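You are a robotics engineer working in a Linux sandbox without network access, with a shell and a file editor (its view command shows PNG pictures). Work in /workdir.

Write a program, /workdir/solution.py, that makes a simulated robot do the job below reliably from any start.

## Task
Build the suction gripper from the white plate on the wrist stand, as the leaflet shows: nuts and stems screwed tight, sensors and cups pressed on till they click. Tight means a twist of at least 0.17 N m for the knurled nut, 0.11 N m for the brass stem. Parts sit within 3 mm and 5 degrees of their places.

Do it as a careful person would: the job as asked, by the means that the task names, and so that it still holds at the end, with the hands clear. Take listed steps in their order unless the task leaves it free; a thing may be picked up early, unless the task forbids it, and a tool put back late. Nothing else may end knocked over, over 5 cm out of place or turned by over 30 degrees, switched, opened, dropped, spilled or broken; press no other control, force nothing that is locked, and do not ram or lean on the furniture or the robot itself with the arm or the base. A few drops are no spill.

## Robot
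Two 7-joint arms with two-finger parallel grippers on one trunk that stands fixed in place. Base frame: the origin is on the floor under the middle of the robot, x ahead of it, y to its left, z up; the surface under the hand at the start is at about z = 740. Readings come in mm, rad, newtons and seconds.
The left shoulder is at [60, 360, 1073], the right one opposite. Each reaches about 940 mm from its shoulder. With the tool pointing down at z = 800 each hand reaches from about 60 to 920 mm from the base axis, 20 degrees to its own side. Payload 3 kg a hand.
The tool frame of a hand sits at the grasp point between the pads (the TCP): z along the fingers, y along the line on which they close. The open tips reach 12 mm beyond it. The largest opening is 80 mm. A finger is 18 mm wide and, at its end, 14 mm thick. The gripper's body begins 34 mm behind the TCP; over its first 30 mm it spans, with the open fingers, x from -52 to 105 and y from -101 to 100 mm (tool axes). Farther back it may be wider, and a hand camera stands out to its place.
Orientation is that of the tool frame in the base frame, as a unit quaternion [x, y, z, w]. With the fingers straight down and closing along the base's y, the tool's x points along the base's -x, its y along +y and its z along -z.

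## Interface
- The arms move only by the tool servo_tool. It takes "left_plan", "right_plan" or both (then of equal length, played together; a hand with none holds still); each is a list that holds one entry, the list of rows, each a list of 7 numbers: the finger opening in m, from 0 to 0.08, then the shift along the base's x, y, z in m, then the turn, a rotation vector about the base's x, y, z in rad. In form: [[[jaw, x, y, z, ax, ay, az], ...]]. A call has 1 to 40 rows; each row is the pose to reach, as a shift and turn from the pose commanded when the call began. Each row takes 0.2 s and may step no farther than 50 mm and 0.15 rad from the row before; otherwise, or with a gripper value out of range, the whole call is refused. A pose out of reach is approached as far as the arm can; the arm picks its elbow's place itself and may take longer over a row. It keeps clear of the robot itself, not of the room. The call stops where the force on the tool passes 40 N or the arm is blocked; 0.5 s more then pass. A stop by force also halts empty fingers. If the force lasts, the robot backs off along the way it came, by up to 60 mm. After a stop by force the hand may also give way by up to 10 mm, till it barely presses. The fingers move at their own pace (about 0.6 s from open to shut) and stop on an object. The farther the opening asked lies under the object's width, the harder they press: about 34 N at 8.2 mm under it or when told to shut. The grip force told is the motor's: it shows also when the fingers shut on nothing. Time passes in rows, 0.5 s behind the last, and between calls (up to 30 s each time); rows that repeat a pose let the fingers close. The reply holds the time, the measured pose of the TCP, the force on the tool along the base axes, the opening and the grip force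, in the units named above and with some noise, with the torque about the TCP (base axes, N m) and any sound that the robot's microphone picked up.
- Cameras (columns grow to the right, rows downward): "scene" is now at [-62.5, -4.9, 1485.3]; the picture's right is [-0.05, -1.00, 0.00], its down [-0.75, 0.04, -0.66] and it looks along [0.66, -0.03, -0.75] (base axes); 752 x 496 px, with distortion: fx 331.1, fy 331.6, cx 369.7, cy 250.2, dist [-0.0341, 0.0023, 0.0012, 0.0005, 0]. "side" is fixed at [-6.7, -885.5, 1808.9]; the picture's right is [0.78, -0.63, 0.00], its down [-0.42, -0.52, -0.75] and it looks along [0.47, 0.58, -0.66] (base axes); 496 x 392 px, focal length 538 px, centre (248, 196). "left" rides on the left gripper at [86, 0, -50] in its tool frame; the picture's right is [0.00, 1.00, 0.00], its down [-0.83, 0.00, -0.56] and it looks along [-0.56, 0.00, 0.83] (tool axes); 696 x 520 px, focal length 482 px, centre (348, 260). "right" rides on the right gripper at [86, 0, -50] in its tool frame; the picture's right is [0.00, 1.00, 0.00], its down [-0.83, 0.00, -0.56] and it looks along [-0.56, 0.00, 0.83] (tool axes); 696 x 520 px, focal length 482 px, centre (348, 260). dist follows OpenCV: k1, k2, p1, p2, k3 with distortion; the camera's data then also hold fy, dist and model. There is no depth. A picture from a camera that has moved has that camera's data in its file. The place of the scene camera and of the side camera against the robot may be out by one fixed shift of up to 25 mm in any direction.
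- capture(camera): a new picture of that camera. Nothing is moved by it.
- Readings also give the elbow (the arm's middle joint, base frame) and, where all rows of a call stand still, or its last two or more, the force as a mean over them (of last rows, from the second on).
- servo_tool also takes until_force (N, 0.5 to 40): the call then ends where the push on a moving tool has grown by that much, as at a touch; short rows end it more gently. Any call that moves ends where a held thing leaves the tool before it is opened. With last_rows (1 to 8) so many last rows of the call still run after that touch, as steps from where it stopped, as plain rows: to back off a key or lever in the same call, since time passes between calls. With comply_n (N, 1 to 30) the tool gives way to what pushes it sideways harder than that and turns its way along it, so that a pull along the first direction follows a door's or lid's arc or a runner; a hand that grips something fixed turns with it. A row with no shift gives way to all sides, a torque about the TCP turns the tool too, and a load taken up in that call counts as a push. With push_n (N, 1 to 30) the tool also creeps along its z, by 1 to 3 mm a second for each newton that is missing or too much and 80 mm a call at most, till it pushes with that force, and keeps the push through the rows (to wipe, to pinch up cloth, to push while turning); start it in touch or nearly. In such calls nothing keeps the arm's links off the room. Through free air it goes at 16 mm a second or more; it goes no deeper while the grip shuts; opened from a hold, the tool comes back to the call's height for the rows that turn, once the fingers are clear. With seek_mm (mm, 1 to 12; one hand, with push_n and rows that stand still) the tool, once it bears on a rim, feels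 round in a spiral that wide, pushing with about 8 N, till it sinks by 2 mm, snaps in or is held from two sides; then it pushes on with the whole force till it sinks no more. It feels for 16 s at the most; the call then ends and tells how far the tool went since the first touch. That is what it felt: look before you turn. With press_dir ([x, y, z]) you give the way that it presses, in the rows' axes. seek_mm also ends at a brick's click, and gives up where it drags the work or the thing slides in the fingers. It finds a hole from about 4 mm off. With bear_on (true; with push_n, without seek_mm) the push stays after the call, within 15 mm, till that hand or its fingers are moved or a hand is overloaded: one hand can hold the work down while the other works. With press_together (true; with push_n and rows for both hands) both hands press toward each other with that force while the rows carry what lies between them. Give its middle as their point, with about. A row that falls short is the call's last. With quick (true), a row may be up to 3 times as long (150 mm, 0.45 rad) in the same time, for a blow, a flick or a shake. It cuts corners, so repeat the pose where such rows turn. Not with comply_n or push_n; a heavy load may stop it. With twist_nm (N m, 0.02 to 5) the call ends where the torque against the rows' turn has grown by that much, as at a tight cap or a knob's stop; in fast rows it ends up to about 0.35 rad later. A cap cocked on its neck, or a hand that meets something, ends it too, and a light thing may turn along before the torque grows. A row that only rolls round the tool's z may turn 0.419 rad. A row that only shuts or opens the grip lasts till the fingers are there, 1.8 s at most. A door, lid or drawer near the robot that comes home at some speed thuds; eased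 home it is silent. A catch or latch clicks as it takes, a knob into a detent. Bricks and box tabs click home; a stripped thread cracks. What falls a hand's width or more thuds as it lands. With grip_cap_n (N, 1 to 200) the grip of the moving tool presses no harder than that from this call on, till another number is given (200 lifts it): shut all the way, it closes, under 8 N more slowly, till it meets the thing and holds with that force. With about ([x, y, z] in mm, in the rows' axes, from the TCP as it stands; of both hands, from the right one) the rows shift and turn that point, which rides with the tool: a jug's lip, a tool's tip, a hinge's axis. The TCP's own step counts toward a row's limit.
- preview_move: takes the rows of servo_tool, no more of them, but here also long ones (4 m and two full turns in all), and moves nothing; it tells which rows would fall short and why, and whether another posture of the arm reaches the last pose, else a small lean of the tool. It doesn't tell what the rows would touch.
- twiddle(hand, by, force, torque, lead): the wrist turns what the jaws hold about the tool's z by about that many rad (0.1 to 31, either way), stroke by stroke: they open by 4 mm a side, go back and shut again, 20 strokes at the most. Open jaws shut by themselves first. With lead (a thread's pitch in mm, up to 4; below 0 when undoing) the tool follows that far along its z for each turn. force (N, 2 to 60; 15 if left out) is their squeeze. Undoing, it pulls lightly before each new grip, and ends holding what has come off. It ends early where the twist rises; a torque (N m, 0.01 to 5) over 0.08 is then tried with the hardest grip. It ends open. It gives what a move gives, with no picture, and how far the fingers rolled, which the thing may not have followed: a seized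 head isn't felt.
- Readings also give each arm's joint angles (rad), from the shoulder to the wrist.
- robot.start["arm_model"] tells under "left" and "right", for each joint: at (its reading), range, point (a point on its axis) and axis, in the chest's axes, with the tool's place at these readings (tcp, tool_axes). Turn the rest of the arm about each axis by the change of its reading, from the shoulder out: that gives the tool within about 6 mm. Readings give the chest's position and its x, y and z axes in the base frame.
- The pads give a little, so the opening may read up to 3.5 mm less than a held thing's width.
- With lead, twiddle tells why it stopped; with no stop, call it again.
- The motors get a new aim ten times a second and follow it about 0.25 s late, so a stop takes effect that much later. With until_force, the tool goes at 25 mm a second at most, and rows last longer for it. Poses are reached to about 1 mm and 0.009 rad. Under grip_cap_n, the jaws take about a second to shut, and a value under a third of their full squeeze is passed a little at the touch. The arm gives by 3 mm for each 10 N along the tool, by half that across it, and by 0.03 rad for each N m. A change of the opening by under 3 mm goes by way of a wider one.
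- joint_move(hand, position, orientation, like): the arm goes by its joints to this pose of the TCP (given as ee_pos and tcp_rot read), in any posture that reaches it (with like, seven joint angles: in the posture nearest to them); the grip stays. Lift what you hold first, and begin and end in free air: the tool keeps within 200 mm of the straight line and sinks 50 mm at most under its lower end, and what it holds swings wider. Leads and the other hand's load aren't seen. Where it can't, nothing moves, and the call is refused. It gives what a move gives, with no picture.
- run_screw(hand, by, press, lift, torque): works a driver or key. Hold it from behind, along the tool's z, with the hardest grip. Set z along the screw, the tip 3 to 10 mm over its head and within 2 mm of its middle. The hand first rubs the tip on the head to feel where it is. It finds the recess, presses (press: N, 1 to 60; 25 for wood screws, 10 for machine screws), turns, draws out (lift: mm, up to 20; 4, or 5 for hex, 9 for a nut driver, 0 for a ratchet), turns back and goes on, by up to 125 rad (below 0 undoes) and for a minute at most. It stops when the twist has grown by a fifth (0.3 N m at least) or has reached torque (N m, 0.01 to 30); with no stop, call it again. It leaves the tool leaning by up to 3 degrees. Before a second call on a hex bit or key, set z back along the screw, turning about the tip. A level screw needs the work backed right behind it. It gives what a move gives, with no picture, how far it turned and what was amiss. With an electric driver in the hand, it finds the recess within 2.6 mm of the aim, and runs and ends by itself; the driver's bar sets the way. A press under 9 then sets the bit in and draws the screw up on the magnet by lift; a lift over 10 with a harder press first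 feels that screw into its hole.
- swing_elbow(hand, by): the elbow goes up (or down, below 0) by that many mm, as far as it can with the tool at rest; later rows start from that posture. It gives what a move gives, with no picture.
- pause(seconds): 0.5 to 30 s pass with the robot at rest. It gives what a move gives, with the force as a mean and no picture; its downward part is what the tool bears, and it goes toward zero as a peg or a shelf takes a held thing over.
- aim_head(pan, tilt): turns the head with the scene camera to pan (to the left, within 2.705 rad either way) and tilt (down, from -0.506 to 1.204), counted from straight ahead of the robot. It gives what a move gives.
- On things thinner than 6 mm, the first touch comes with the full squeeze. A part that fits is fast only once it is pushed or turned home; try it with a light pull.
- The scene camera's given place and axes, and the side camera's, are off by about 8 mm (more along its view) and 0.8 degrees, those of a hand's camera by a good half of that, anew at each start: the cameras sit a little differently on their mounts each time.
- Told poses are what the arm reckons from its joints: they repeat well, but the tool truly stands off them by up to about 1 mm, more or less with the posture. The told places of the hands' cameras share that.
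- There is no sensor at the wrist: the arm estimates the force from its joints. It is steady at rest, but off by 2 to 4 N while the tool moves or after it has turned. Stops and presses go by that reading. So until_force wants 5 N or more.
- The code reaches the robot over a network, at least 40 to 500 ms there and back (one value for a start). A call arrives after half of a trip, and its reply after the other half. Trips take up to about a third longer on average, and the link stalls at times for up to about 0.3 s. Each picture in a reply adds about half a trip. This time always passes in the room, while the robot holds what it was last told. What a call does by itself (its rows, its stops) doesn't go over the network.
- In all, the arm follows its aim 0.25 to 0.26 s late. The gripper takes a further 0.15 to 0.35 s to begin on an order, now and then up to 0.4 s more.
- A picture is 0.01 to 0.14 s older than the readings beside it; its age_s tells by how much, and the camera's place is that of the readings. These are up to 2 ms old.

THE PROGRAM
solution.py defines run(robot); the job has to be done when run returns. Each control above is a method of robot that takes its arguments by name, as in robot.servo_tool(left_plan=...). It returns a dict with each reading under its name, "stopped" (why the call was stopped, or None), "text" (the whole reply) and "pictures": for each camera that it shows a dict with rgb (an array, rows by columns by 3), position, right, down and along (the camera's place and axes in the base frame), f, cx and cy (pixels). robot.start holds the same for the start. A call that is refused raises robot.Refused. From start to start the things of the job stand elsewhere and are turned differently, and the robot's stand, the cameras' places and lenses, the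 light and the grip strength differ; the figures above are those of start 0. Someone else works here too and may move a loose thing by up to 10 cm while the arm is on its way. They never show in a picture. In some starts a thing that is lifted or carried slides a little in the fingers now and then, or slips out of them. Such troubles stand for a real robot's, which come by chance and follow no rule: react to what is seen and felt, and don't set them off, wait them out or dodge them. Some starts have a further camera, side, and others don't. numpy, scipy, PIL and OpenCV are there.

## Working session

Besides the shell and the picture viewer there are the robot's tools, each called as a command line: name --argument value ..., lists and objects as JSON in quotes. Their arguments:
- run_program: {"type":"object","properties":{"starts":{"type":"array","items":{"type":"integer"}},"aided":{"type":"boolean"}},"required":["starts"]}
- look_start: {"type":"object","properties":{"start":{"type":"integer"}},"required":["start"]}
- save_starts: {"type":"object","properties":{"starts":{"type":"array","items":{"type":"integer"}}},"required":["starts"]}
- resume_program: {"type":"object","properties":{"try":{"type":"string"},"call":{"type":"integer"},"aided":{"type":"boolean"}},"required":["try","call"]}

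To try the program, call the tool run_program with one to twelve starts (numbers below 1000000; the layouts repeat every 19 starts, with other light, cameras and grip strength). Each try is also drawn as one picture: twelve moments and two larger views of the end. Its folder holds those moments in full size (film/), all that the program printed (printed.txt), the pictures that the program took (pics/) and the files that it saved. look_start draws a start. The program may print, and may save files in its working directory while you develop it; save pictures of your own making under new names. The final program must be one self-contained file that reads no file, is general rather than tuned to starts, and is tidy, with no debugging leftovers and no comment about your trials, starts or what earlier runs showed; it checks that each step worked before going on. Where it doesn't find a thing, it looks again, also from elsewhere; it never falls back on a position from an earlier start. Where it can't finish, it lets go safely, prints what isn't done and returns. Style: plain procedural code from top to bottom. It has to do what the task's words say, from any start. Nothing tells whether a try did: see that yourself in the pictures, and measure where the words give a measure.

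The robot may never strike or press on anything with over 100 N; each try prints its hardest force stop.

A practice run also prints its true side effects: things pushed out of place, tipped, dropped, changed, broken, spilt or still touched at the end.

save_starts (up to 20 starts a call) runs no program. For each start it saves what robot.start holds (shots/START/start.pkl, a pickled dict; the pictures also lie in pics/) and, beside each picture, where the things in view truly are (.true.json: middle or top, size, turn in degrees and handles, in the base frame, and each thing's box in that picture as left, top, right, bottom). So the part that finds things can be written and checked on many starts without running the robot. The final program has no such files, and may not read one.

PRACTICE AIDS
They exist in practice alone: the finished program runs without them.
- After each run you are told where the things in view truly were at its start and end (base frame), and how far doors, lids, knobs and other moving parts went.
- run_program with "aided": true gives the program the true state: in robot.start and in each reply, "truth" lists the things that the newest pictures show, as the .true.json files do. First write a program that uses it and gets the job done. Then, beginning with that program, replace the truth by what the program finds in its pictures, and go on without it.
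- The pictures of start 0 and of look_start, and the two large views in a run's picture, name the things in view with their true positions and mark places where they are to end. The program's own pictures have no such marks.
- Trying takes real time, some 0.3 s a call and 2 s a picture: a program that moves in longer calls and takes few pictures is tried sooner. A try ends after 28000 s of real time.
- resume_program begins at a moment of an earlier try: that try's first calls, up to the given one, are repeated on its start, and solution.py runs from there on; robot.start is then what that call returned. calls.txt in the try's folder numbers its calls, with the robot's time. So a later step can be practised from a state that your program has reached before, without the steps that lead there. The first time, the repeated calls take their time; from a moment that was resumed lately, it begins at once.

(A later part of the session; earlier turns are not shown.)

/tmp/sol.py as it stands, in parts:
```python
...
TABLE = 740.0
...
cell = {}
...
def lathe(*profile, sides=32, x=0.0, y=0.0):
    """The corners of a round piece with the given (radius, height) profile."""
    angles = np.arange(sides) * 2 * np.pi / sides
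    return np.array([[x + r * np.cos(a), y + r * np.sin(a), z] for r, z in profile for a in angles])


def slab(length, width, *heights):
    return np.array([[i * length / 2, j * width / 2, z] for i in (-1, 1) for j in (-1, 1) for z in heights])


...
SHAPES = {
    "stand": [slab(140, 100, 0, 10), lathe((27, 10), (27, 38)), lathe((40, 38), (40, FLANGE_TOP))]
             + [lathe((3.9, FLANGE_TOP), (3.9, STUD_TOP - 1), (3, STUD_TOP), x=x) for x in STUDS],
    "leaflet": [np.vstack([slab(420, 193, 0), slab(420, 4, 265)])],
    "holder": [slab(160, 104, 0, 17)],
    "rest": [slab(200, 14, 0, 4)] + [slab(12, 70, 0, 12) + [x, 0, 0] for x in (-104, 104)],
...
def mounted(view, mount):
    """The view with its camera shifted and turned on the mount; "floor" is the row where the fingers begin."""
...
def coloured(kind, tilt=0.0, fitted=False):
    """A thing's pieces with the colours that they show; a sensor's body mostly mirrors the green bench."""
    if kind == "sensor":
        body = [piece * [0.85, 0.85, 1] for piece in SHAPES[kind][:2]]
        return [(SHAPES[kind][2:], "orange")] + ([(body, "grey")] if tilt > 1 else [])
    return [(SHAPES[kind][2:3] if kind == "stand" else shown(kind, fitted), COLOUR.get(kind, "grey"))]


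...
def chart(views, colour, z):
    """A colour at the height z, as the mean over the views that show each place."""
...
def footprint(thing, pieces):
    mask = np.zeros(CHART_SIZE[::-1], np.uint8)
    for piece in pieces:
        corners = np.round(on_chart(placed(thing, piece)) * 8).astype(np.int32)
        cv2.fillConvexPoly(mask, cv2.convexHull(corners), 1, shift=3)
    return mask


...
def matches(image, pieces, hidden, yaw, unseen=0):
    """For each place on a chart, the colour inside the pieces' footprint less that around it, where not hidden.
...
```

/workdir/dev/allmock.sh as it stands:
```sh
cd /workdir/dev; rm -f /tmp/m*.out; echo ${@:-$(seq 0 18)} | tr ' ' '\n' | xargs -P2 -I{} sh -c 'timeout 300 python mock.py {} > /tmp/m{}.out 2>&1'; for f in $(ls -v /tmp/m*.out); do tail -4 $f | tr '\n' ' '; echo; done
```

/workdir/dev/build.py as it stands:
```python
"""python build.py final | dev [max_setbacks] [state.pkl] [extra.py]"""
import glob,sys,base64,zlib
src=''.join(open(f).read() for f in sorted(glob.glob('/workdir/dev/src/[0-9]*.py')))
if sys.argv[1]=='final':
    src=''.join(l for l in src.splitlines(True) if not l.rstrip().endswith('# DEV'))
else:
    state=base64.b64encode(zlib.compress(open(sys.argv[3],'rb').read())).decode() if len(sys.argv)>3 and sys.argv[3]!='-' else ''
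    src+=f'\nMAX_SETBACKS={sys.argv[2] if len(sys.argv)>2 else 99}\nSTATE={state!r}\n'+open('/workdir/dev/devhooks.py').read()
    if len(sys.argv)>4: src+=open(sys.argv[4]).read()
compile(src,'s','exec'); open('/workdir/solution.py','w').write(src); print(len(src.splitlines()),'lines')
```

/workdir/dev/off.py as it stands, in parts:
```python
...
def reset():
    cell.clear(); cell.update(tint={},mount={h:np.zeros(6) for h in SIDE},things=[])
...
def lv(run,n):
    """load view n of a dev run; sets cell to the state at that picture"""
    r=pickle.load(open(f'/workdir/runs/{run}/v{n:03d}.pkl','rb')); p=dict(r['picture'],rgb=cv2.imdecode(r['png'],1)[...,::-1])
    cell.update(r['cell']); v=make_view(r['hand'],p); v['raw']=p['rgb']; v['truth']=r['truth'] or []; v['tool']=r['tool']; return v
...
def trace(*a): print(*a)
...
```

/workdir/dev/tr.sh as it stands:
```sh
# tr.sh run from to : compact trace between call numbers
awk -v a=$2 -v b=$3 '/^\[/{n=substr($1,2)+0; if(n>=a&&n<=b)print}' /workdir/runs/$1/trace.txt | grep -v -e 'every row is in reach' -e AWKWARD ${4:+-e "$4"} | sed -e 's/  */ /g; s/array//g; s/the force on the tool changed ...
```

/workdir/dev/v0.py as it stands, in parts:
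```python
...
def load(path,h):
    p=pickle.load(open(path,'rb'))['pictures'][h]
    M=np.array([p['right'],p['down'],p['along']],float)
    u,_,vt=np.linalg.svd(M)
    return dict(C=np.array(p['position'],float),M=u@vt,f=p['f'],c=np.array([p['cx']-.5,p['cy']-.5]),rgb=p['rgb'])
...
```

```bash
cd /workdir/dev; W=215 bash tr.sh 043_start105 500 740 | sed "s/{'right_plan'.*'about'/{about/" | grep -v "LAY BACK" | grep -v "\] [LR] [0-9]* \[.*open 7[0-9]" | sed 's/np.float64//g' | cut -c1-215 | head -90; grep "right_plan" /workdir/runs/043_start105/trace.txt | sed "s/{'right_plan'.*'until_force'/{until/; s/  */ /g" | cut -c1-300
```

```text
[500 929s p146] STEP ('plate', 0) cpu 1
[500 929s p146] PLAN None
[500 929s p146] CARRY plate(615.0,-113.0,743.8 y86.1 t0 s0.81) plate(560.0,-180.5,752.0 y100.8 t0 s0.00) 60.0 {'left': (([623.46, 11.73, 754.2 , -1.64, 0.]), ([536.51, -57.75, 754.2 , -1.38, 0.])), 'right': (([604.4
[503 942s p146] L 2 {'until_force': 12} [624.2 11.8 754.7] off [-0.74 -0.07 -0.5] 0.003 F [0.6 -1.3 0.7] Tz 0.01 open 78.4 0.1 q [0. 1. 0.6 -0.7 -0.7] 
[505 949s p146] R 2 {'until_force': 12} [604.5 -267.2 761.4] off [-0.04 -0.41 -0.22] 0.004 F [1.9 3.7 0.2] Tz 0.14 open 78.4 0.0 q [0.8 0.7 -0.5 0.7 -1.8] 
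[506 952s p146] L 1 {'grip_cap_n': 20} [623.9 11.7 753.9] off [-0.22 0.05 0.45] 0.003 F [2.3 -1.8 -0.5] Tz -0.08 open 56.1 17.0 q [0. 1. 0.6 -0.7 -0.7] 
[507 955s p146] R 1 {'grip_cap_n': 20} [604.4 -267.3 761.5] off [0.07 -0.19 -0.25] 0.002 F [1. 3.7 -0.9] Tz -0.02 open 56.1 17.2 q [0.8 0.7 -0.5 0.7 -1.8] 
[508 960s p146] L 16 {'right_plan': [[[0.0, 0.0, 0.0, 0.008, 0.0, 0.0, 0.0], [0.0, 0.0, 0.0, 0.008, 0.0, 0.0, 0.0], [0.0, -0.0, 0.0, 0.014, 0.0, 0.0, 0.0], [0.0, -0.0, 0.0, 0.014, 0.0, 0.0, 0.0], [0.0, 0.0, 0.0, 0.0
[509 964s p146] L 21 {'right_plan': [[[0.0, 0.0, 0.0, -0.003, 0.0, 0.0, 0.0], [0.0, 0.0, 0.0, -0.006, 0.0, 0.0, 0.0], [0.0, 0.0, 0.0, -0.009, 0.0, 0.0, 0.0], [0.0, 0.0, 0.0, -0.012, 0.0, 0.0, 0.0], [0.0, 0.0, 0.0, -
[513 972s p146] L 3 {'until_force': 30} [616.2 6.3 819.4] off [0.19 -0.45 -0.03] 0.005 F [0.3 2. -0.6] Tz -0.15 open 78.1 0.1 q [-0. 0.8 0.6 -0.6 -0.7] 
[515 976s p146] R 3 {'until_force': 30} [602.3 -274. 826.1] off [0.45 0.19 -0.2] 0.002 F [2.9 0.6 1.4] Tz -0.08 open 78.4 0.1 q [0.8 0.5 -0.6 0.6 -1.8] 
[515 976s p146] SETBACK the plate did not get to its rest: stopped in row 10 (right hand): the held thing left the tool
[517 980s p146] L 3 {'until_force': 30} [616.2 6.1 874.5] off [0.09 -0.11 -0.11] 0.003 F [2.4 -0.5 -0.4] Tz 0.08 open 78.1 0.1 q [-0. 0.7 0.7 -0.6 -0.7] 
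[543 1022s p158] lies ('plate(609.0,-118.3,743.1 y86.9 t0 s0.83)', (0.87)) ('plate(607.9,-119.1,745.5 y86.3 t2 s0.83)', (0.79))
[543 1022s p158] SURVEY stand(710.4,-100.1,740.0 y89.5 t0 s0.86) leaflet(990.7,-48.9,740.0 y93.3 t0 s0.83) rest(549.9,-177.5,740.0 y100.9 t0 s0.67) spacer(709.9,-100.3,790.0 y89.1 t0 s0.92) plate(609.0,-118.3,743.1 
[543 1022s p158] STEP ('plate', 0) cpu 13
[545 1022s p158] PLAN ('right', 'cup(563.0,90.7,740.0 y-0.0 t0 s0.75)', ([562.99, 90.67, 765. , -0. , 0.]), ([472., 270., 765., -0., 0.]))
[546 1039s p158] R 14 [603.1 90.7 874.9] off [-0.11 -0.03 0.1] 0.003 F [2. 0.6 -0.3] Tz -0.09 open 49.6 0.0 q [1. 0.7 -0.3 0.3 0.5] 
[548 1041s p159] R 5 [563.5 90.5 815.] off [-0.51 0.17 -0.] 0.003 F [0. 2.1 -1.4] Tz 0.1 open 49.6 0.1 q [1. 0.8 -0.3 0.3 0.5] 
[549 1041s p160] INSPECT right cup(563.0,90.7,740.0 y-0.0 t0 s0.75) -> cup(562.2,90.4,739.9 y-0.0 t0 s0.90) last view 0.96 [0.04 -0.21 -0.]
[551 1041s p160] PLAN ('right', 'cup(562.2,90.4,739.9 y-0.0 t0 s0.90)', ([562.21, 90.37, 764.89, -0. , 0.]), ([472., 270., 765., -0., 0.]))
[552 1045s p160] R 2 [562.2 90.7 801.] off [0.01 -0.33 -0.11] 0.003 F [1.6 0.9 0.7] Tz 0.03 open 49.6 0.0 q [1. 0.8 -0.3 0.3 0.5] 
[553 1047s p160] R 2 {'until_force': 12} [562.6 90.2 764.7] off [-0.39 0.17 0.19] 0.003 F [-0.4 -1.5 -0.6] Tz 0.06 open 49.6 0.1 q [1. 0.9 -0.3 0.3 0.5] 
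[554 1049s p160] R 1 {'grip_cap_n': 200} [562.5 90.2 764.7] off [-0.17 0.12 0.13] 0.002 F [-0.5 -0.9 -0.6] Tz 0.02 open 36.3 28.2 q [1. 0.9 -0.3 0.3 0.5] 
[554 1049s p160] GRASP right cup(562.2,90.4,739.9 y-0.0 t0 s0.90) [562.21 90.37 764.89 -0. 0.] load [0.39 0. 24.81] opening 36.3
[555 1051s p160] R 4 [562.6 90.9 820.1] off [-0.39 -0.53 -0.21] 0.002 F [-3. 1.1 -0.7] Tz -0.21 open 36.3 27.7 q [1. 0.7 -0.3 0.3 0.6] 
[556 1053s p160] R 8 [472. 270.2 795.] off [0. -0.2 0.] 0.003 F [-2.4 -0.5 0.8] Tz -0.16 open 36.3 27.6 q [1.2 1. -0.3 0.3 0.9] 
[557 1053s p161] LOAD cup [0.39 0. 24.81] -> [0.05 -0.24 25.] share 0.82
[558 1055s p161] R 2 [471.5 270.2 777.3] off [0.5 -0.2 -0.3] 0.003 F [-1.2 2.1 -0.5] Tz -0.14 open 36.3 28.4 q [1.2 1.1 -0.3 0.3 0.9] 
[559 1058s p161] R 6 {'until_force': 7} [472.3 270.1 764.7] off [-0.3 -0.1 -0.7] 0.003 F [-0.7 -3.1 2.8] Tz 0.1 open 36.3 28.0 q [1.2 1.1 -0.2 0.3 0.9] 
[559 1058s p161] PUT right cup(472.3,269.9,740.0 y0.0 t0 s0.90) [472.09 270.03 764.21 -0. -0.]
[560 1059s p161] R 1 [472.1 269.9 763.4] off [-0.01 0.13 0.81] 0.002 F [0.8 -3.3 0.4] Tz 0.0 open 49.3 0.0 q [1.2 1.1 -0.2 0.3 0.9] 
[561 1062s p161] R 3 {'until_force': 30} [471.6 270.3 818.5] off [0.49 -0.31 0.47] 0.002 F [-0.2 0.3 -1.6] Tz 0.04 open 49.3 0.1 q [1.2 1. -0.3 0.3 0.9] 
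[561 1062s p161] PLAN None
[561 1062s p161] CARRY plate(609.0,-118.3,743.1 y86.9 t0 s0.83) plate(558.8,-175.8,752.0 y100.9 t0 s0.00) 60.0 {'left': (([618.94, 66.47, 754.2 , -1.62, 0.]), ([523.73, 5.88, 754.2 , -1.38, 0.])), 'right': (([598.99
[562 1069s p161] R 26 [379.5 -559.6 1039.5] off [0.5 -0.4 0.5] 0.008 F [-0.3 0. -0.7] Tz 0.12 open 49.3 0.1 q [0.5 -0.9 -1. -0.7 0.] 
[564 1077s p161] L 2 {'until_force': 12} [618.6 66.6 754.3] off [0.34 -0.13 -0.1] 0.004 F [-0.3 0.4 1.7] Tz -0.02 open 78.1 0.1 q [0.1 0.8 0.3 -0.5 -0.9] 
[566 1084s p161] R 2 {'until_force': 12} [599. -303.1 765.1] off [-0.01 0.12 -10.9] 0.004 F [-0.6 -0.5 0.9] Tz 0.07 open 78.4 0.2 q [2.3 -0.9 -2.2 -1.2 -0.7] ['stopped in row 1 (right hand): touch']
[567 1087s p161] L 1 {'grip_cap_n': 20} [618.8 66.8 754.4] off [0.04 -0.29 -0.17] 0.002 F [-0.4 -0.3 0.8] Tz 0.04 open 55.8 17.1 q [0.1 0.8 0.3 -0.5 -0.9] 
[568 1089s p161] R 1 {'grip_cap_n': 20} [598.9 -303.2 765.2] off [0.1 0.1 -0.1] 0.002 F [-0.9 -0.2 0.8] Tz 0.09 open 56.1 16.5 q [2.3 -0.9 -2.2 -1.2 -0.7] 
[569 1091s p161] L 16 {'right_plan': [[[0.0, 0.0, 0.0, 0.008, 0.0, 0.0, 0.0], [0.0, 0.0, 0.0, 0.008, 0.0, 0.0, 0.0], [0.0, -0.0, 0.0, 0.014, 0.0, 0.0, 0.0], [0.0, -0.0, 0.0, 0.014, 0.0, 0.0, 0.0], [0.0, 0.0, 0.0, 0.
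[570 1094s p161] L 21 {'right_plan': [[[0.0, 0.0, 0.0, -0.003, 0.0, 0.0, 0.0], [0.0, 0.0, 0.0, -0.006, 0.0, 0.0, 0.0], [0.0, 0.0, 0.0, -0.009, 0.0, 0.0, 0.0], [0.0, 0.0, 0.0, -0.012, 0.0, 0.0, 0.0], [0.0, 0.0, 0.0, 
[574 1101s p161] L 3 {'until_force': 30} [617.8 66. 818.9] off [0.73 0.19 -0.55] 0.004 F [0.5 -1.2 1.9] Tz -0.07 open 77.8 0.0 q [0.1 0.7 0.4 -0.4 -0.9] 
[576 1105s p161] R 3 {'until_force': 30} [599.8 -302.8 829.] off [-0.07 0.59 0.41] 0.004 F [1.7 -0.7 1.5] Tz -0.03 open 78.1 0.1 q [2.2 -0.8 -2.1 -1. -0.7] 
[576 1105s p161] SETBACK the plate did not get to its rest: stopped in row 6 (right hand): the held thing left the tool
[578 1109s p161] R 3 {'until_force': 30} [600.1 -302.6 883.3] off [-0.3 0.18 0.87] 0.004 F [0.8 0.6 0.1] Tz 0.15 open 78.1 0.1 q [2.1 -0.7 -1.9 -0.9 -0.8] 
[580 1116s p161] UNWOUND right [-0.56 -0.23 0. 2.46 0. 0.91 -0.56] [-0.56 -0.49 0. 2.65 0. 0.98 -0.56] 
[606 1157s p173] lies ('plate(622.8,-120.3,744.0 y91.5 t1 s0.77)', (0.86)) ('plate(622.1,-120.7,745.7 y91.1 t2 s0.77)', (0.82))
[606 1157s p173] SURVEY stand(710.4,-100.1,740.0 y89.5 t0 s0.86) leaflet(990.7,-48.9,740.0 y93.3 t0 s0.83) rest(569.2,-183.5,740.0 y106.0 t0 s0.67) spacer(709.9,-100.3,790.0 y89.1 t0 s0.92) plate(622.8,-120.3,744.0 
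[606 1157s p173] STEP ('plate', 0) cpu 30
[606 1157s p173] PLAN None
[606 1157s p173] CARRY plate(622.8,-120.3,744.0 y91.5 t1 s0.77) plate(569.2,-183.5,752.0 y106.0 t0 s0.00) 40.0 {'left': (([619.5 , 4.61, 754.2 , -1.54, 0.]), ([534.71, -63.34, 754.2 , -1.29, 0.])), 'right': (([627.7
[609 1180s p173] L 2 {'until_force': 12} [620. 4.7 754.4] off [-0.5 -0.09 -0.2] 0.006 F [0.1 0.4 0.4] Tz 0.06 open 77.8 0.2 q [0.3 0.8 0.3 -0.3 -0.8] 
[611 1187s p173] R 2 {'until_force': 12} [628.4 -305.2 754.3] off [-0.7 -0.07 -0.1] 0.003 F [-0.4 -0.8 2.5] Tz 0.02 open 78.1 0.1 q [0.1 0.6 0. -0. -1.5] 
[612 1190s p173] L 1 {'grip_cap_n': 20} [619.9 4.7 754.5] off [-0.25 -0.06 -0.24] 0.003 F [1.2 0.6 -0.5] Tz -0.05 open 56.1 16.8 q [0.3 0.8 0.3 -0.3 -0.8] 
[613 1193s p173] R 1 {'grip_cap_n': 20} [628.3 -305.2 754.4] off [-0.39 -0.05 -0.17] 0.002 F [-0.6 -1. 3.] Tz 0.07 open 55.8 17.1 q [0.1 0.6 0. -0. -1.5] 
[614 1201s p173] L 14 {'right_plan': [[[0.0, 0.0, 0.0, 0.008, 0.0, 0.0, 0.0], [0.0, 0.0, 0.0, 0.008, 0.0, 0.0, 0.0], [0.0, -0.0, -0.0, 0.014, 0.0, 0.0, 0.0], [0.0, -0.0, -0.0, 0.014, 0.0, 0.0, 0.0], [0.0, 0.0, 0.0, 
[615 1204s p173] L 15 {'right_plan': [[[0.0, 0.0, 0.0, -0.0028571428571428567, 0.0, 0.0, 0.0], [0.0, 0.0, 0.0, -0.005714285714285713, 0.0, 0.0, 0.0], [0.0, 0.0, 0.0, -0.008571428571428572, 0.0, 0.0, 0.0], [0.0, 0.0,
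[619 1211s p173] L 3 {'until_force': 30} [534.3 -63.6 822.6] off [0.33 -0.15 -0.] 0.0 F [-0.8 1.4 -0.6] Tz -0.06 open 77.8 0.0 q [0.5 0.6 0.3 -0.3 -0.4] 
[621 1216s p173] R 3 {'until_force': 30} [620.2 -361. 822.2] off [-0.25 -0.35 0.3] 0.003 F [-2.8 -2.1 -0.6] Tz -0.03 open 77.8 0.0 q [-0.1 0.4 0.1 -0.1 -1.8] 
[647 1260s p185] lies ('plate(569.5,-183.7,751.6 y105.5 t0 s0.87)', (0.98)) ('plate(569.4,-183.7,751.6 y105.5 t0 s0.87)', (0.83))
[647 1260s p185] EXTRA nut(404.9,-514.2,751.5 y-0.3 t90 s0.42)
[647 1260s p185] SURVEY stand(710.4,-100.1,740.0 y89.5 t0 s0.86) leaflet(990.7,-48.9,740.0 y93.3 t0 s0.83) rest(569.2,-183.5,740.0 y106.0 t0 s0.67) spacer(709.9,-100.3,790.0 y89.1 t0 s0.92) plate(569.5,-183.7,751.6 
[652 1282s p187] SEAT plate(709.8,-100.5,808.0 y89.5 t0 s0.00) 0.48
[657 1287s p189] lies ('plate(568.8,-182.9,752.1 y105.7 t0 s0.87)', (1.03)) ('plate(568.8,-182.9,752.1 y105.7 t1 s0.87)', (0.86))
[657 1287s p189] shades 1.01 1.0
[657 1287s p189] INSPECT right plate(569.5,-183.7,751.6 y105.5 t0 s0.87) -> plate(568.8,-182.9,752.1 y105.7 t0 s0.87) last view 0.91 [0.04 0.07 -0.]
[660 1291s p189] R 2 {'until_force': 12} [568.7 -182.5 761.2] off [0.06 -0.41 -0.13] 0.004 F [-2.6 -2.5 -0.7] Tz 0.3 open 77.8 0.1 q [-0.1 0.6 0.4 -0.6 -1.1] 
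[661 1293s p189] R 1 {'grip_cap_n': 200} [568.7 -182.6 761.2] off [0.04 -0.19 -0.09] 0.003 F [-3.2 -2.3 -0.1] Tz 0.3 open 55.8 28.0 q [-0.1 0.6 0.4 -0.6 -1.1] 
[661 1293s p189] GRASP right plate(568.8,-182.9,752.1 y105.7 t0 s0.87) [568.76 -182.91 761.07 1.84 0.] load [0.42 0. 9.13] opening 55.8
[662 1295s p189] R 4 [568.7 -182.8 815.6] off [0.06 -0.11 0.47] 0.007 F [-1.2 1.9 -5.5] Tz 0.14 open 55.8 27.8 q [-0.2 0.5 0.5 -0.5 -1.2] 
[663 1298s p189] R 22 [568.8 -179.7 1010.1] off [-18.4 179.7 -0.1] 0.545 F [-0.6 0. -0.2] Tz 0.04 open 0.0 20.2 q [-0.3 0.1 0.7 -0. -1.5] ['heard: thud', 'stopped in row 13 (right hand): the held thing left the tool
[663 1298s p189] SETBACK the plate has slipped out of the fingers @ run>fit_part>fetch>turn_over>travel>move>send>send
[664 1300s p189] R 1 [568.3 -181.2 1010.2] off [0.5 1.5 -0.1] 0.002 F [-0.2 -1.6 -0.3] Tz 0.1 open 8.1 0.1 q [-0.3 0.1 0.7 -0. -1.5] 
[665 1303s p189] R 3 {'until_force': 30} [568.6 -181.5 1064.5] off [0.13 1.08 0.63] 0.002 F [-0.9 2.4 0.9] Tz -0.03 open 8.1 0.1 q [-0.3 -0. 0.7 0. -1.5] 
[690 1340s p201] lies ('plate(579.2,-182.1,752.1 y102.6 t0 s0.87)', (0.98)) ('plate(579.2,-182.0,752.1 y102.6 t0 s0.87)', (0.83))
[690 1340s p201] SURVEY stand(710.4,-100.1,740.0 y89.5 t0 s0.86) leaflet(990.7,-48.9,740.0 y93.3 t0 s0.83) rest(569.2,-183.5,740.0 y106.0 t0 s0.67) spacer(709.9,-100.3,790.0 y89.1 t0 s0.92) plate(579.2,-182.1,752.1 
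[690 1340s p201] STEP ('plate', 0) cpu 60
[696 1365s p203] SEAT plate(709.7,-100.4,808.0 y89.5 t0 s0.00) 0.47
[701 1370s p205] lies ('plate(578.6,-181.5,751.7 y102.7 t0 s0.87)', (1.04)) ('plate(578.6,-181.5,751.7 y102.7 t1 s0.87)', (0.86))
[701 1370s p205] shades 1.01 1.0
[701 1370s p205] INSPECT right plate(579.2,-182.1,752.1 y102.6 t0 s0.87) -> plate(578.6,-181.5,751.7 y102.7 t0 s0.87) last view 0.87 [0.05 0.02 -0.]
[704 1375s p205] R 2 {'until_force': 12} [578.7 -181.8 760.6] off [-0.14 0.27 0.11] 0.005 F [-1.6 -1.2 0.6] Tz -0.11 open 79.7 0.1 q [-0.1 0.6 0.4 -0.6 -1.1] 
[705 1377s p205] R 1 {'grip_cap_n': 200} [578.3 -181.6 760.3] off [0.3 -0.01 0.38] 0.006 F [0. -0.6 -0.6] Tz -0.08 open 55.8 28.6 q [-0.1 0.6 0.4 -0.6 -1.1] 
[705 1377s p205] GRASP right plate(578.6,-181.5,751.7 y102.7 t0 s0.87) [578.56 -181.53 760.71 1.79 0.] load [-0.3 0. 8.89] opening 55.8
[706 1378s p205] R 4 [578.1 -181.4 815.3] off [0.46 -0.13 0.41] 0.005 F [2.1 -1.1 -4.8] Tz -0.15 open 55.8 28.2 q [-0.2 0.5 0.5 -0.5 -1.1] 
[707 1384s p205] R 22 [550.5 -0.5 1009.9] off [-0.1 0.5 0.1] 0.008 F [0.8 -1.7 -5.5] Tz -0.07 open 55.8 28.2 q [-0.1 0.3 0.8 -0.3 -1.6] 
[708 1387s p205] R 13 [551.2 -0.6 1010.1] off [-0.8 0.6 -0.1] 0.003 F [2.2 -3.7 -7.2] Tz -0.17 open 55.8 28.0 q [-0.5 1.1 1.1 0.5 -2.] 
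[710 1394s p205] L 1 {'grip_cap_n': 200} [547.2 2.8 1182.1] off [-0.33 0.33 0.08] 0.003 F [0.3 2.7 -1.1] Tz 0.05 open 56.1 29.0 q [0.6 0.1 0.1 -0. -0.1] 
[711 1396s p205] R 1 [551.1 0.3 1010.4] off [-0.46 -0.48 -0.37] 0.003 F [1.6 -3.6 -4.5] Tz -0.07 open 80.0 0.0 q [-0.5 1.1 1.1 0.5 -2.] 
[508 960s p146] send left 16 {until: 25} [616.1 6.4 814.5] off [-47.36 -62.21 -0.28] 0.228 F [ 0.1 2.5 -3.4] Tz 0.15 open 56.1 16.5 q [-0. 0.8 0.7 -0.7 -0.7] ['stopped in row 10 (right hand): the held thing left the tool']
[509 964s p146] send left 21 {until: 8} [616.4 6. 764.3] off [-0.3 0.4 -9.8] 0.01 F [ 0.5 2. -5. ] Tz -0.08 open 56.1 16.8 q [ 0. 0.9 0.6 -0.7 -0.6] ['stopped in row 19 (right hand): touch']
[569 1091s p161] send left 16 {until: 25} [618.2 66.7 775.1] off [-49.56 -57.62 39.18] 0.243 F [-2.5 1.4 0.4] Tz -0.19 open 55.8 17.0 q [ 0.1 0.7 0.4 -0.4 -0.9] ['stopped in row 6 (right hand): the held thing left the tool']
[570 1094s p161] send left 21 {until: 8} [618.5 66.5 763.5] off [ -0.3 0.2 -48.4] 0.007 F [ 2.4 -0.5 -3.9] Tz -0.05 open 55.8 16.8 q [ 0.1 0.8 0.4 -0.4 -0.9] ['stopped in row 6 (right hand): touch']
[614 1201s p173] send left 14 {until: 25} [534.9 -63.3 794.4] off [31.19 4.81 -0.07] 0.005 F [-0.8 0.3 -3.3] Tz 0.42 open 55.8 16.6 q [ 0.5 0.7 0.3 -0.3 -0.4] 
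[615 1204s p173] send left 15 {until: 8} [535.1 -63.6 767.7] off [ -0.2 0.3 -13.3] 0.0 F [ 0.2 -0.4 -1.3] Tz 0.08 open 55.8 16.9 q [ 0.5 0.8 0.2 -0.3 -0.4] ['stopped in row 11 (left hand): touch']
```

```bash
cd /workdir/dev; W=170 bash tr.sh 043_start105 712 740 | grep "LOAD\|TOUCH\|PUSHED\|SEAT\|STEP"; python - <<'E'
from off import *
reset()
print([(t['centre'],t['yaw'],t['tilt']) for t in lv('043_start105',209)['truth'] if t['name']=='white tool plate'])
E
python build.py final; cp /workdir/solution.py /tmp/final_044.py; rm -rf /tmp/src_044; cp -r src /tmp/src_044; awk 'length>120{print FILENAME": "FNR}' /workdir/solution.py; grep -n "DEV\|trace(\|dev_\|open(" /workdir/solution.py; python -m pyflakes /workdir/solution.py 2>&1 | head; python - <<'E'
import ast,re
s=open('/workdir/solution.py').read(); t=ast.parse(s)
for n in t.body:
    names=[n.name] if isinstance(n,(ast.FunctionDef,ast.ClassDef)) else [x.id for g in getattr(n,'targets',[]) for x in ast.walk(g) if isinstance(x,ast.Name)]
    for k in names:
        if len(re.findall(r'\b'+k+r'\b',s))<2: print('unused',k)
E
timeout 560 bash allmock.sh 0 1 2 3 4 7 8 9 11 12 13 14
```

```text
[722 1428s p206] LOAD plate [-0.3 0. 8.89] -> [-0.31 0.36 2.87] share 0.76
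[724 1434s p207] LOAD plate [-0.31 0.36 2.87] -> [-0.33 0.43 3.09] share 0.81
[726 1438s p207] TOUCH plate [-0.32 0.86 -0.6]
[733 1449s p209] ON SEAT plate(709.3,-100.8,808.6 y89.4 t0 s0.78) off [-0.43 -0.31 0.57]
[733 1449s p209] STEP ('nut', -26) cpu 62
[([710.0, -100.0, 812.0], -90.0, 0)]
1730 lines
python3.13: No module named pyflakes
The suction gripper is built. time 1054.399999999998 calls 733 pictures 133 setbacks 0 0 worst gap 3.3 puts 5 cpu 69 
The suction gripper is built. time 1118.999999999999 calls 751 pictures 142 setbacks 0 1 worst gap 3.2 puts 4 cpu 77 
The suction gripper is built. time 1055.7999999999984 calls 730 pictures 133 setbacks 0 2 worst gap 3.4 puts 5 cpu 66 
The suction gripper is built. time 1133.599999999999 calls 786 pictures 148 setbacks 0 3 worst gap 3.3 puts 6 cpu 92 
The suction gripper is built. time 1137.5999999999985 calls 794 pictures 142 setbacks 0 4 worst gap 3.3 puts 8 cpu 84 
The suction gripper is built. time 1123.799999999998 calls 814 pictures 145 setbacks 0 7 worst gap 3.3 puts 9 cpu 105 
The suction gripper is built. time 1046.1999999999985 calls 760 pictures 139 setbacks 0 8 worst gap 4.0 puts 7 cpu 80 
The suction gripper is built. time 1110.7999999999977 calls 765 pictures 139 setbacks 0 9 worst gap 3.3 puts 7 cpu 79 
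The suction gripper is built. time 1019.9999999999983 calls 722 pictures 130 setbacks 0 11 worst gap 0.0 puts 4 cpu 60 
The suction gripper is built. time 1103.399999999998 calls 769 pictures 139 setbacks 0 12 worst gap 3.2 puts 7 cpu 105 
The suction gripper is built. time 1143.9999999999984 calls 800 pictures 148 setbacks 0 13 worst gap 3.3 puts 6 cpu 87 
The suction gripper is built. time 1161.9999999999984 calls 809 pictures 154 setbacks 0 14 worst gap 3.3 puts 8 cpu 97 
```

```bash
cd /workdir/dev; timeout 560 bash allmock.sh 16 17 18 15; diff /tmp/final_036.py /workdir/solution.py | grep -c '^[<>]'; ls /workdir/runs | sed 's/.*start//' | sort -n | uniq | tr '\n' ' '; ls /workdir/shots | sort -n | tr '\n' ' '
```

```text
The suction gripper is built. time 1149.399999999999 calls 830 pictures 145 setbacks 0 15 worst gap 3.3 puts 9 cpu 102 
The suction gripper is built. time 1113.9999999999989 calls 769 pictures 139 setbacks 0 16 worst gap 3.3 puts 7 cpu 82 
The suction gripper is built. time 1227.3999999999985 calls 879 pictures 154 setbacks 0 17 worst gap 3.1 puts 12 cpu 115 
The suction gripper is built. time 1157.399999999998 calls 826 pictures 156 setbacks 0 18 worst gap 3.2 puts 8 cpu 139 
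205
0 2 4 7 8 9 10 11 12 13 15 16 17 20 21 22 23 24 25 26 27 28 29 30 31 32 33 34 35 36 37 38 39 41 42 43 44 46 100 101 102 103 104 105 106 107 108 109 110 111 112 113 114 115 116 117 118 119 120 121 122 123 124 125 126 127 128 129 130 131 133 137 0 1 2 3 4 5 6 7 8 9 10 11 12 13 14 15 16 17 18 19 20 38 
```

```bash
cd /tmp/mock11; grep -n COLLISION trace.txt | head; n=$(grep -n -m1 COLLISION trace.txt | cut -d: -f1); sed -n "$((n-14)),$((n+8))p" trace.txt | sed 's/  */ /g' | cut -c1-220; grep -m1 SURVEY trace.txt
```

```text
449:[444 637s p77] COLLISION 0.0 [ 810.01 -201.92  812.  ]
450:[444 637s p77] COLLISION 0.0 [ 810.01 -201.92  812.  ]
454:[447 638s p78] COLLISION 0.0 [ 810.12 -202.05  798.19]
455:[447 638s p78] COLLISION 0.0 [ 810.12 -202.05  798.19]
460:[450 642s p78] COLLISION 0.0 [ 810.12 -202.05  780.53]
461:[450 642s p78] COLLISION 0.0 [ 810.12 -202.05  798.86]
462:[450 642s p78] COLLISION 0.0 [ 810.12 -202.05  817.19]
463:[450 642s p78] COLLISION 0.0 [ 810.12 -202.05  817.19]
[429 627s p72] send right 14 {} [ 709.97 -195.62 941. ] off [0. 0. 0.] 0.0 F [0. 0. 0.] Tz 0.0 open 33.0 0.0 q [ 0. 0. 0. 0. -1.3] ['']
[431 629s p73] send right 5 {} [ 709.96 -235.62 881. ] off [0. 0. 0.] 0.0 F [0. 0. 0.] Tz 0.0 open 33.0 0.0 q [ 0. 0. 0. 0. -1.4] ['']
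[432 629s p74] ON SEAT stem(710.0,-233.7,809.6 y89.8 t2 s0.67) off [0.01 1.2 0.32]
[432 629s p74] STEP ('stem', 85) cpu 47
[433 629s p74] preview right [710.03 -65.62 831. 1.57 0. ] 6 every row is in reach
[434 629s p74] preview right [710.05 -25.62 941. 1.57 0. ] 4 every row is in reach
[435 631s p74] send right 9 {} [710.05 -25.62 941. ] off [0. 0. 0.] 0.0 F [0. 0. 0.] Tz 0.0 open 33.0 0.0 q [ 0. 0. 0. 0. -1.1] ['']
[437 633s p75] send right 5 {} [710.03 -65.62 881. ] off [0. 0. 0.] 0.0 F [0. 0. 0.] Tz 0.0 open 33.0 0.0 q [ 0. 0. 0. 0. -1.1] ['']
[438 633s p76] plate stem(710.0,-64.9,809.3 y90.0 t0 s0.00)
[438 633s p76] SEAT stem(710.0,-64.9,809.3 y90.0 t0 s0.00) 1.0
[439 633s p76] preview right [ 810.01 -201.92 762. 2.79 0. ] 7 every row is in reach
[440 633s p76] preview right [ 772.41 -188.26 872. 2.79 0. ] 5 every row is in reach
[441 637s p76] send right 13 {} [ 772.41 -188.26 872. ] off [0. 0. 0.] 0.0 F [0. 0. 0.] Tz 0.0 open 33.0 0.0 q [ 0. 0. 0. 0. -2.6] ['']
[443 637s p77] preview right [ 810.01 -201.92 812. 2.79 0. ] 4 every row is in reach
[444 637s p77] COLLISION 0.0 [ 810.01 -201.92 812. ]
[444 637s p77] COLLISION 0.0 [ 810.01 -201.92 812. ]
[444 638s p77] send right 5 {} [ 810.01 -201.92 812. ] off [0. 0. 0.] 0.0 F [0. 0. 0.] Tz 0.0 open 33.0 0.0 q [ 0. 0. 0. 0. -2.6] ['']
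[445 638s p78] INSPECT right stem(810.0,-201.9,740.0 y25.0 t0 s0.95) -> stem(810.1,-202.0,740.2 y25.3 t0 s0.99) last view 1.0 [ 0.06 -0.03 0. ]
[446 638s p78] preview right [ 810.12 -202.05 762.19 2.8 0. ] 4 every row is in reach
[447 638s p78] COLLISION 0.0 [ 810.12 -202.05 798.19]
[447 638s p78] COLLISION 0.0 [ 810.12 -202.05 798.19]
[447 640s p78] send right 2 {} [ 810.12 -202.05 798.19] off [0. 0. 0.] 0.0 F [0. 0. 0.] Tz 0.0 open 33.0 0.0 q [ 0. 0. 0. 0. -2.6] ['']
[448 641s p78] send right 2 {'until_force': 12} [ 810.12 -202.05 762.19] off [0. 0. 0.] 0.0 F [0. 0. 0.] Tz 0.0 open 33.0 0.0 q [ 0. 0. 0. 0. -2.6] ['']
[43 66s p20] SURVEY plate(551.0,-79.0,752.0 y89.0 t0 s0.82) holder(915.5,-253.1,740.0 y84.0 t0 s0.70) stand(710.0,-150.0,740.0 y90.0 t0 s0.74) leaflet(989.4,24.5,740.0 y84.0 t0 s0.62) spacer(713.0,-557.0,740.0 y7.0 t0 s0.82) rest(551.0,-79.0,740.0 y89.0 t0 s0.00) cup(479.0,-416.0,740.0 y0.0 t0 s0.96) nut(797.0,134.0,740.0 y-0.0 t0 s0.95) stem(470.1,196.0,740.0 y-14.0 t0 s0.96) sensor(598.0,193.0,740.0 y-0.0 t0 s0.96) cup(772.0,-359.0,740.0 y0.0 t0 s0.96) stem(810.0,-201.9,740.0 y25.0 t0 s0.95) nut(543.0,167.0,740.0 y0.0 t0 s0.95) sensor(519.0,216.0,740.0 y0.0 t0 s0.95) cup(698.0,-475.0,740.0 y0.0 t0 s0.96) cup(651.0,-244.0,740.0 y-0.0 t0 s0.96) stem(716.0,-35.0,740.0 y26.0 t0 s0.96) stem(663.0,276.0,740.0 y-4.4 t0 s0.96)
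```

```bash
cd /workdir/dev; ls -t t4*.py; cat t44.py
```

```text
t47.py
t48.py
t46.py
t45.py
t44.py
t43.py
t42.py
t40.py
t41.py
t4.py
from off import *
for s in (105,128):
    lstate(laststate(f'/workdir/runs/039_start{s}'),s%19)
    plate=the('plate'); points=obstacles(others(plate)+built_before('plate')); hand='left'
    print(brief(plate),brief(the('rest')),brief(the('holder')))
    for thing in (plate,on_rest(),on_rest(-18)):
      for distance in range(125,176,10):
        spot, yaw = placed(thing, [SIDE[hand] * np.sign(thing["R"][1, 0]) * distance, 0, 0]), -SIDE[hand] * np.pi / 2
        g=np.array([*spot[:2], max(spot[2], lowest(0)), yaw + wrapped(heading(thing) - yaw, np.pi), 0])
        print(g,strain(hand,g),[(t['kind'],round(clearance(g,78,obstacles([t])),1)) for t in others(plate) if clearance(g,78,obstacles([t]))<5])
```

```bash
cd /workdir/dev; grep -l "unseen" *.py; cat t43.py; echo ----; cat t42.py
```

```text
e53.py
from off import *
import re
for d in sorted(glob.glob('/workdir/runs/0[123]*/trace.txt')):
    run=d.split('/')[-2]; txt=open(d).read()
    for m in re.finditer(r'\[(\d+) \d+s p(\d+)\] SETBACK the plate has slipped[^@]*@ (\S+)',txt):
        n=int(m.group(2)); out=None
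        prac='PRACTICE' in txt[max(m.start()-500,0):m.start()]
        for k in range(n+1,n+14):
            f=f'/workdir/runs/{run}/v{k:03d}.pkl'
            if os.path.exists(f):
                r=pickle.load(open(f,'rb')); st=[t for t in r['cell']['things'] if t['kind']=='stand'][0]['p']
                for t in r['truth'] or []:
                    if t['name']=='white tool plate': out=((t['centre']-st).round(),t['yaw'],t['tilt'])
                if out: break
        print(run,m.group(1),'practice' if prac else 'REAL '+m.group(3)[-40:],out)
----
from off import *
ims=[]
for s in (128,100,105,106):
    run=f'039_start{s}'; n=len(glob.glob(f'/workdir/runs/{run}/v*.pkl')); got=0
    for k in range(n,0,-1):
        r=pickle.load(open(f'/workdir/runs/{run}/v{k:03d}.pkl','rb')); p=r['picture']['position']
        if p[2]>1100 and abs(p[1]+150)<10 and (abs(p[0]-666)<10 or abs(p[0]-521)<10):
            im=cv2.resize(cv2.imdecode(r['png'],1)[:400],None,fx=.85,fy=.85,interpolation=cv2.INTER_AREA); cv2.putText(im,f'{s} v{k}',(5,20),0,.7,(0,0,255),2); ims.append(im); got+=1
            if got==2:
                print(s,[ (t['name'],t['centre'],t['yaw'],t['tilt']) for t in r['truth'] if 'plate' in t['name']]); break
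sheet(ims,2)
```

```bash
cd /workdir/dev; cat > t49.py <<'E'
from off import *
import re
cv2.setNumThreads(2)
runs=sorted(glob.glob('/workdir/runs/024*/trace.txt')+glob.glob('/workdir/runs/035*/trace.txt')+glob.glob('/workdir/runs/042*110/trace.txt'))
for d in runs:
    run=d.split('/')[-2]; reset(); views=[lv(run,k) for k in range(1,13)]
    st=pickle.load(open(sorted(glob.glob(f'/workdir/runs/{run}/state*.pkl'),key=lambda f:int(f.split('state')[1][:-4]))[0],'rb'))
    cell.update(st); views=[mounted(v,cell['mount'][v['hand']]) for v in views]; out=[]
    known={t['kind']:t for t in cell['things']}
    for kind,masks in (('plate',[]),('holder',['plate']),('leaflet',['plate','holder','stand'])):
        pieces,colour=coloured(kind)[0]
        pieces, hidden = ([slab(420, 50, 0) + [0, 71.5, 0]], pieces) if kind == "leaflet" else (pieces, [])
        top=TABLE+12*(kind=='plate')+pieces[0][:,2].max(); image=chart(views,colour,top)*cell['bench']
        for m in masks: image*=1-footprint(known[m],SHAPES[m])
        seen=chart(views,"green",top)+chart(views,"not green",top)
        near=footprint(known[kind],[lathe((70 if kind=='holder' else 200,0))])
        for unseen in (1-seen,1-seen*cell['bench']):
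            M=np.max([matches(image,pieces,hidden,y,unseen) for y in np.radians(np.arange(0,180,3))],axis=0)
            out.append('%.2f/%.2f'%(M[near>0].max(),M[near==0].max()))
        out.append('|')
    print(run,*out,flush=True)
E
timeout 550 python t49.py
```

```text
024_start100 0.85/0.47 0.85/0.38 | 0.91/0.51 0.91/0.40 | 0.83/0.42 0.83/0.42 |
024_start101 0.90/0.49 0.90/0.39 | 0.90/0.64 0.90/0.42 | 0.81/0.41 0.81/0.41 |
024_start102 0.88/0.45 0.88/0.44 | 0.87/0.60 0.87/0.32 | 0.84/0.42 0.83/0.42 |
024_start103 0.89/0.49 0.89/0.40 | 0.87/0.65 0.87/0.38 | 0.79/0.41 0.79/0.40 |
024_start104 0.90/0.49 0.90/0.40 | 0.91/0.56 0.91/0.43 | 0.84/0.43 0.84/0.43 |
024_start105 0.84/0.45 0.84/0.41 | 0.85/0.56 0.85/0.33 | 0.82/0.40 0.81/0.40 |
024_start106 0.89/0.50 0.89/0.41 | 0.89/0.65 0.89/0.34 | 0.86/0.40 0.84/0.40 |
024_start107 0.90/0.50 0.90/0.39 | 0.91/0.63 0.91/0.45 | 0.84/0.40 0.84/0.40 |
024_start108 0.86/0.46 0.86/0.42 | 0.87/0.62 0.87/0.35 | 0.86/0.41 0.86/0.40 |
024_start109 0.87/0.46 0.87/0.37 | 0.90/0.52 0.90/0.40 | 0.85/0.41 0.85/0.41 |Traceback (most recent call last):
  File "/workdir/dev/t49.py", line 7, in <module>
    st=pickle.load(open(sorted(glob.glob(f'/workdir/runs/{run}/state*.pkl'),key=lambda f:int(f.split('state')[1][:-4]))[0],'rb'))
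                        ~~~~~~~~~~~~~~~~~~~~~~~~~~~~~~~~~~~~~~~~~~~~~~~~~~~~~~~~~~~~~~~~~~~~~~~~~~~~~~~~~~~~~~~~~~~~~~~^^^
IndexError: list index out of range
```

```bash
cd /workdir/dev; grep -n "unseen" src/3_finding.py; cat ed.py | head -40; cat build.py
```

```text
42:def matches(image, pieces, hidden, yaw, unseen=0):
45:    What is unseen around the footprint gives no contrast.
53:            - cv2.filter2D(image + unseen, -1, around / around.sum(), borderType=cv2.BORDER_CONSTANT))
73:    unseen = 1 - chart(views, "green", top) - chart(views, "not green", top)
78:    peaks = [cv2.minMaxLoc(matches(image, pieces, hidden, yaw, unseen), region)
def sub(f,*pairs):
    p=__import__('glob').glob('/workdir/dev/src/'+f[0]+'*.py')[0]; s=open(p).read()
    for a,b in zip(pairs[::2],pairs[1::2]):
        assert a in s,(f,a); s=s.replace(a,b)
    open(p,'w').write(s)
def swap(f,a,b,new):
    p=__import__('glob').glob('/workdir/dev/src/'+f[0]+'*.py')[0]; s=open(p).read(); i=s.index(a); j=s.index(b,i) if b else len(s); open(p,'w').write(s[:i]+new+s[j:])
"""python build.py final | dev [max_setbacks] [state.pkl] [extra.py]"""
import glob,sys,base64,zlib
src=''.join(open(f).read() for f in sorted(glob.glob('/workdir/dev/src/[0-9]*.py')))
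if sys.argv[1]=='final':
    src=''.join(l for l in src.splitlines(True) if not l.rstrip().endswith('# DEV'))
else:
    state=base64.b64encode(zlib.compress(open(sys.argv[3],'rb').read())).decode() if len(sys.argv)>3 and sys.argv[3]!='-' else ''
    src+=f'\nMAX_SETBACKS={sys.argv[2] if len(sys.argv)>2 else 99}\nSTATE={state!r}\n'+open('/workdir/dev/devhooks.py').read()
    if len(sys.argv)>4: src+=open(sys.argv[4]).read()
compile(src,'s','exec'); open('/workdir/solution.py','w').write(src); print(len(src.splitlines()),'lines')
```

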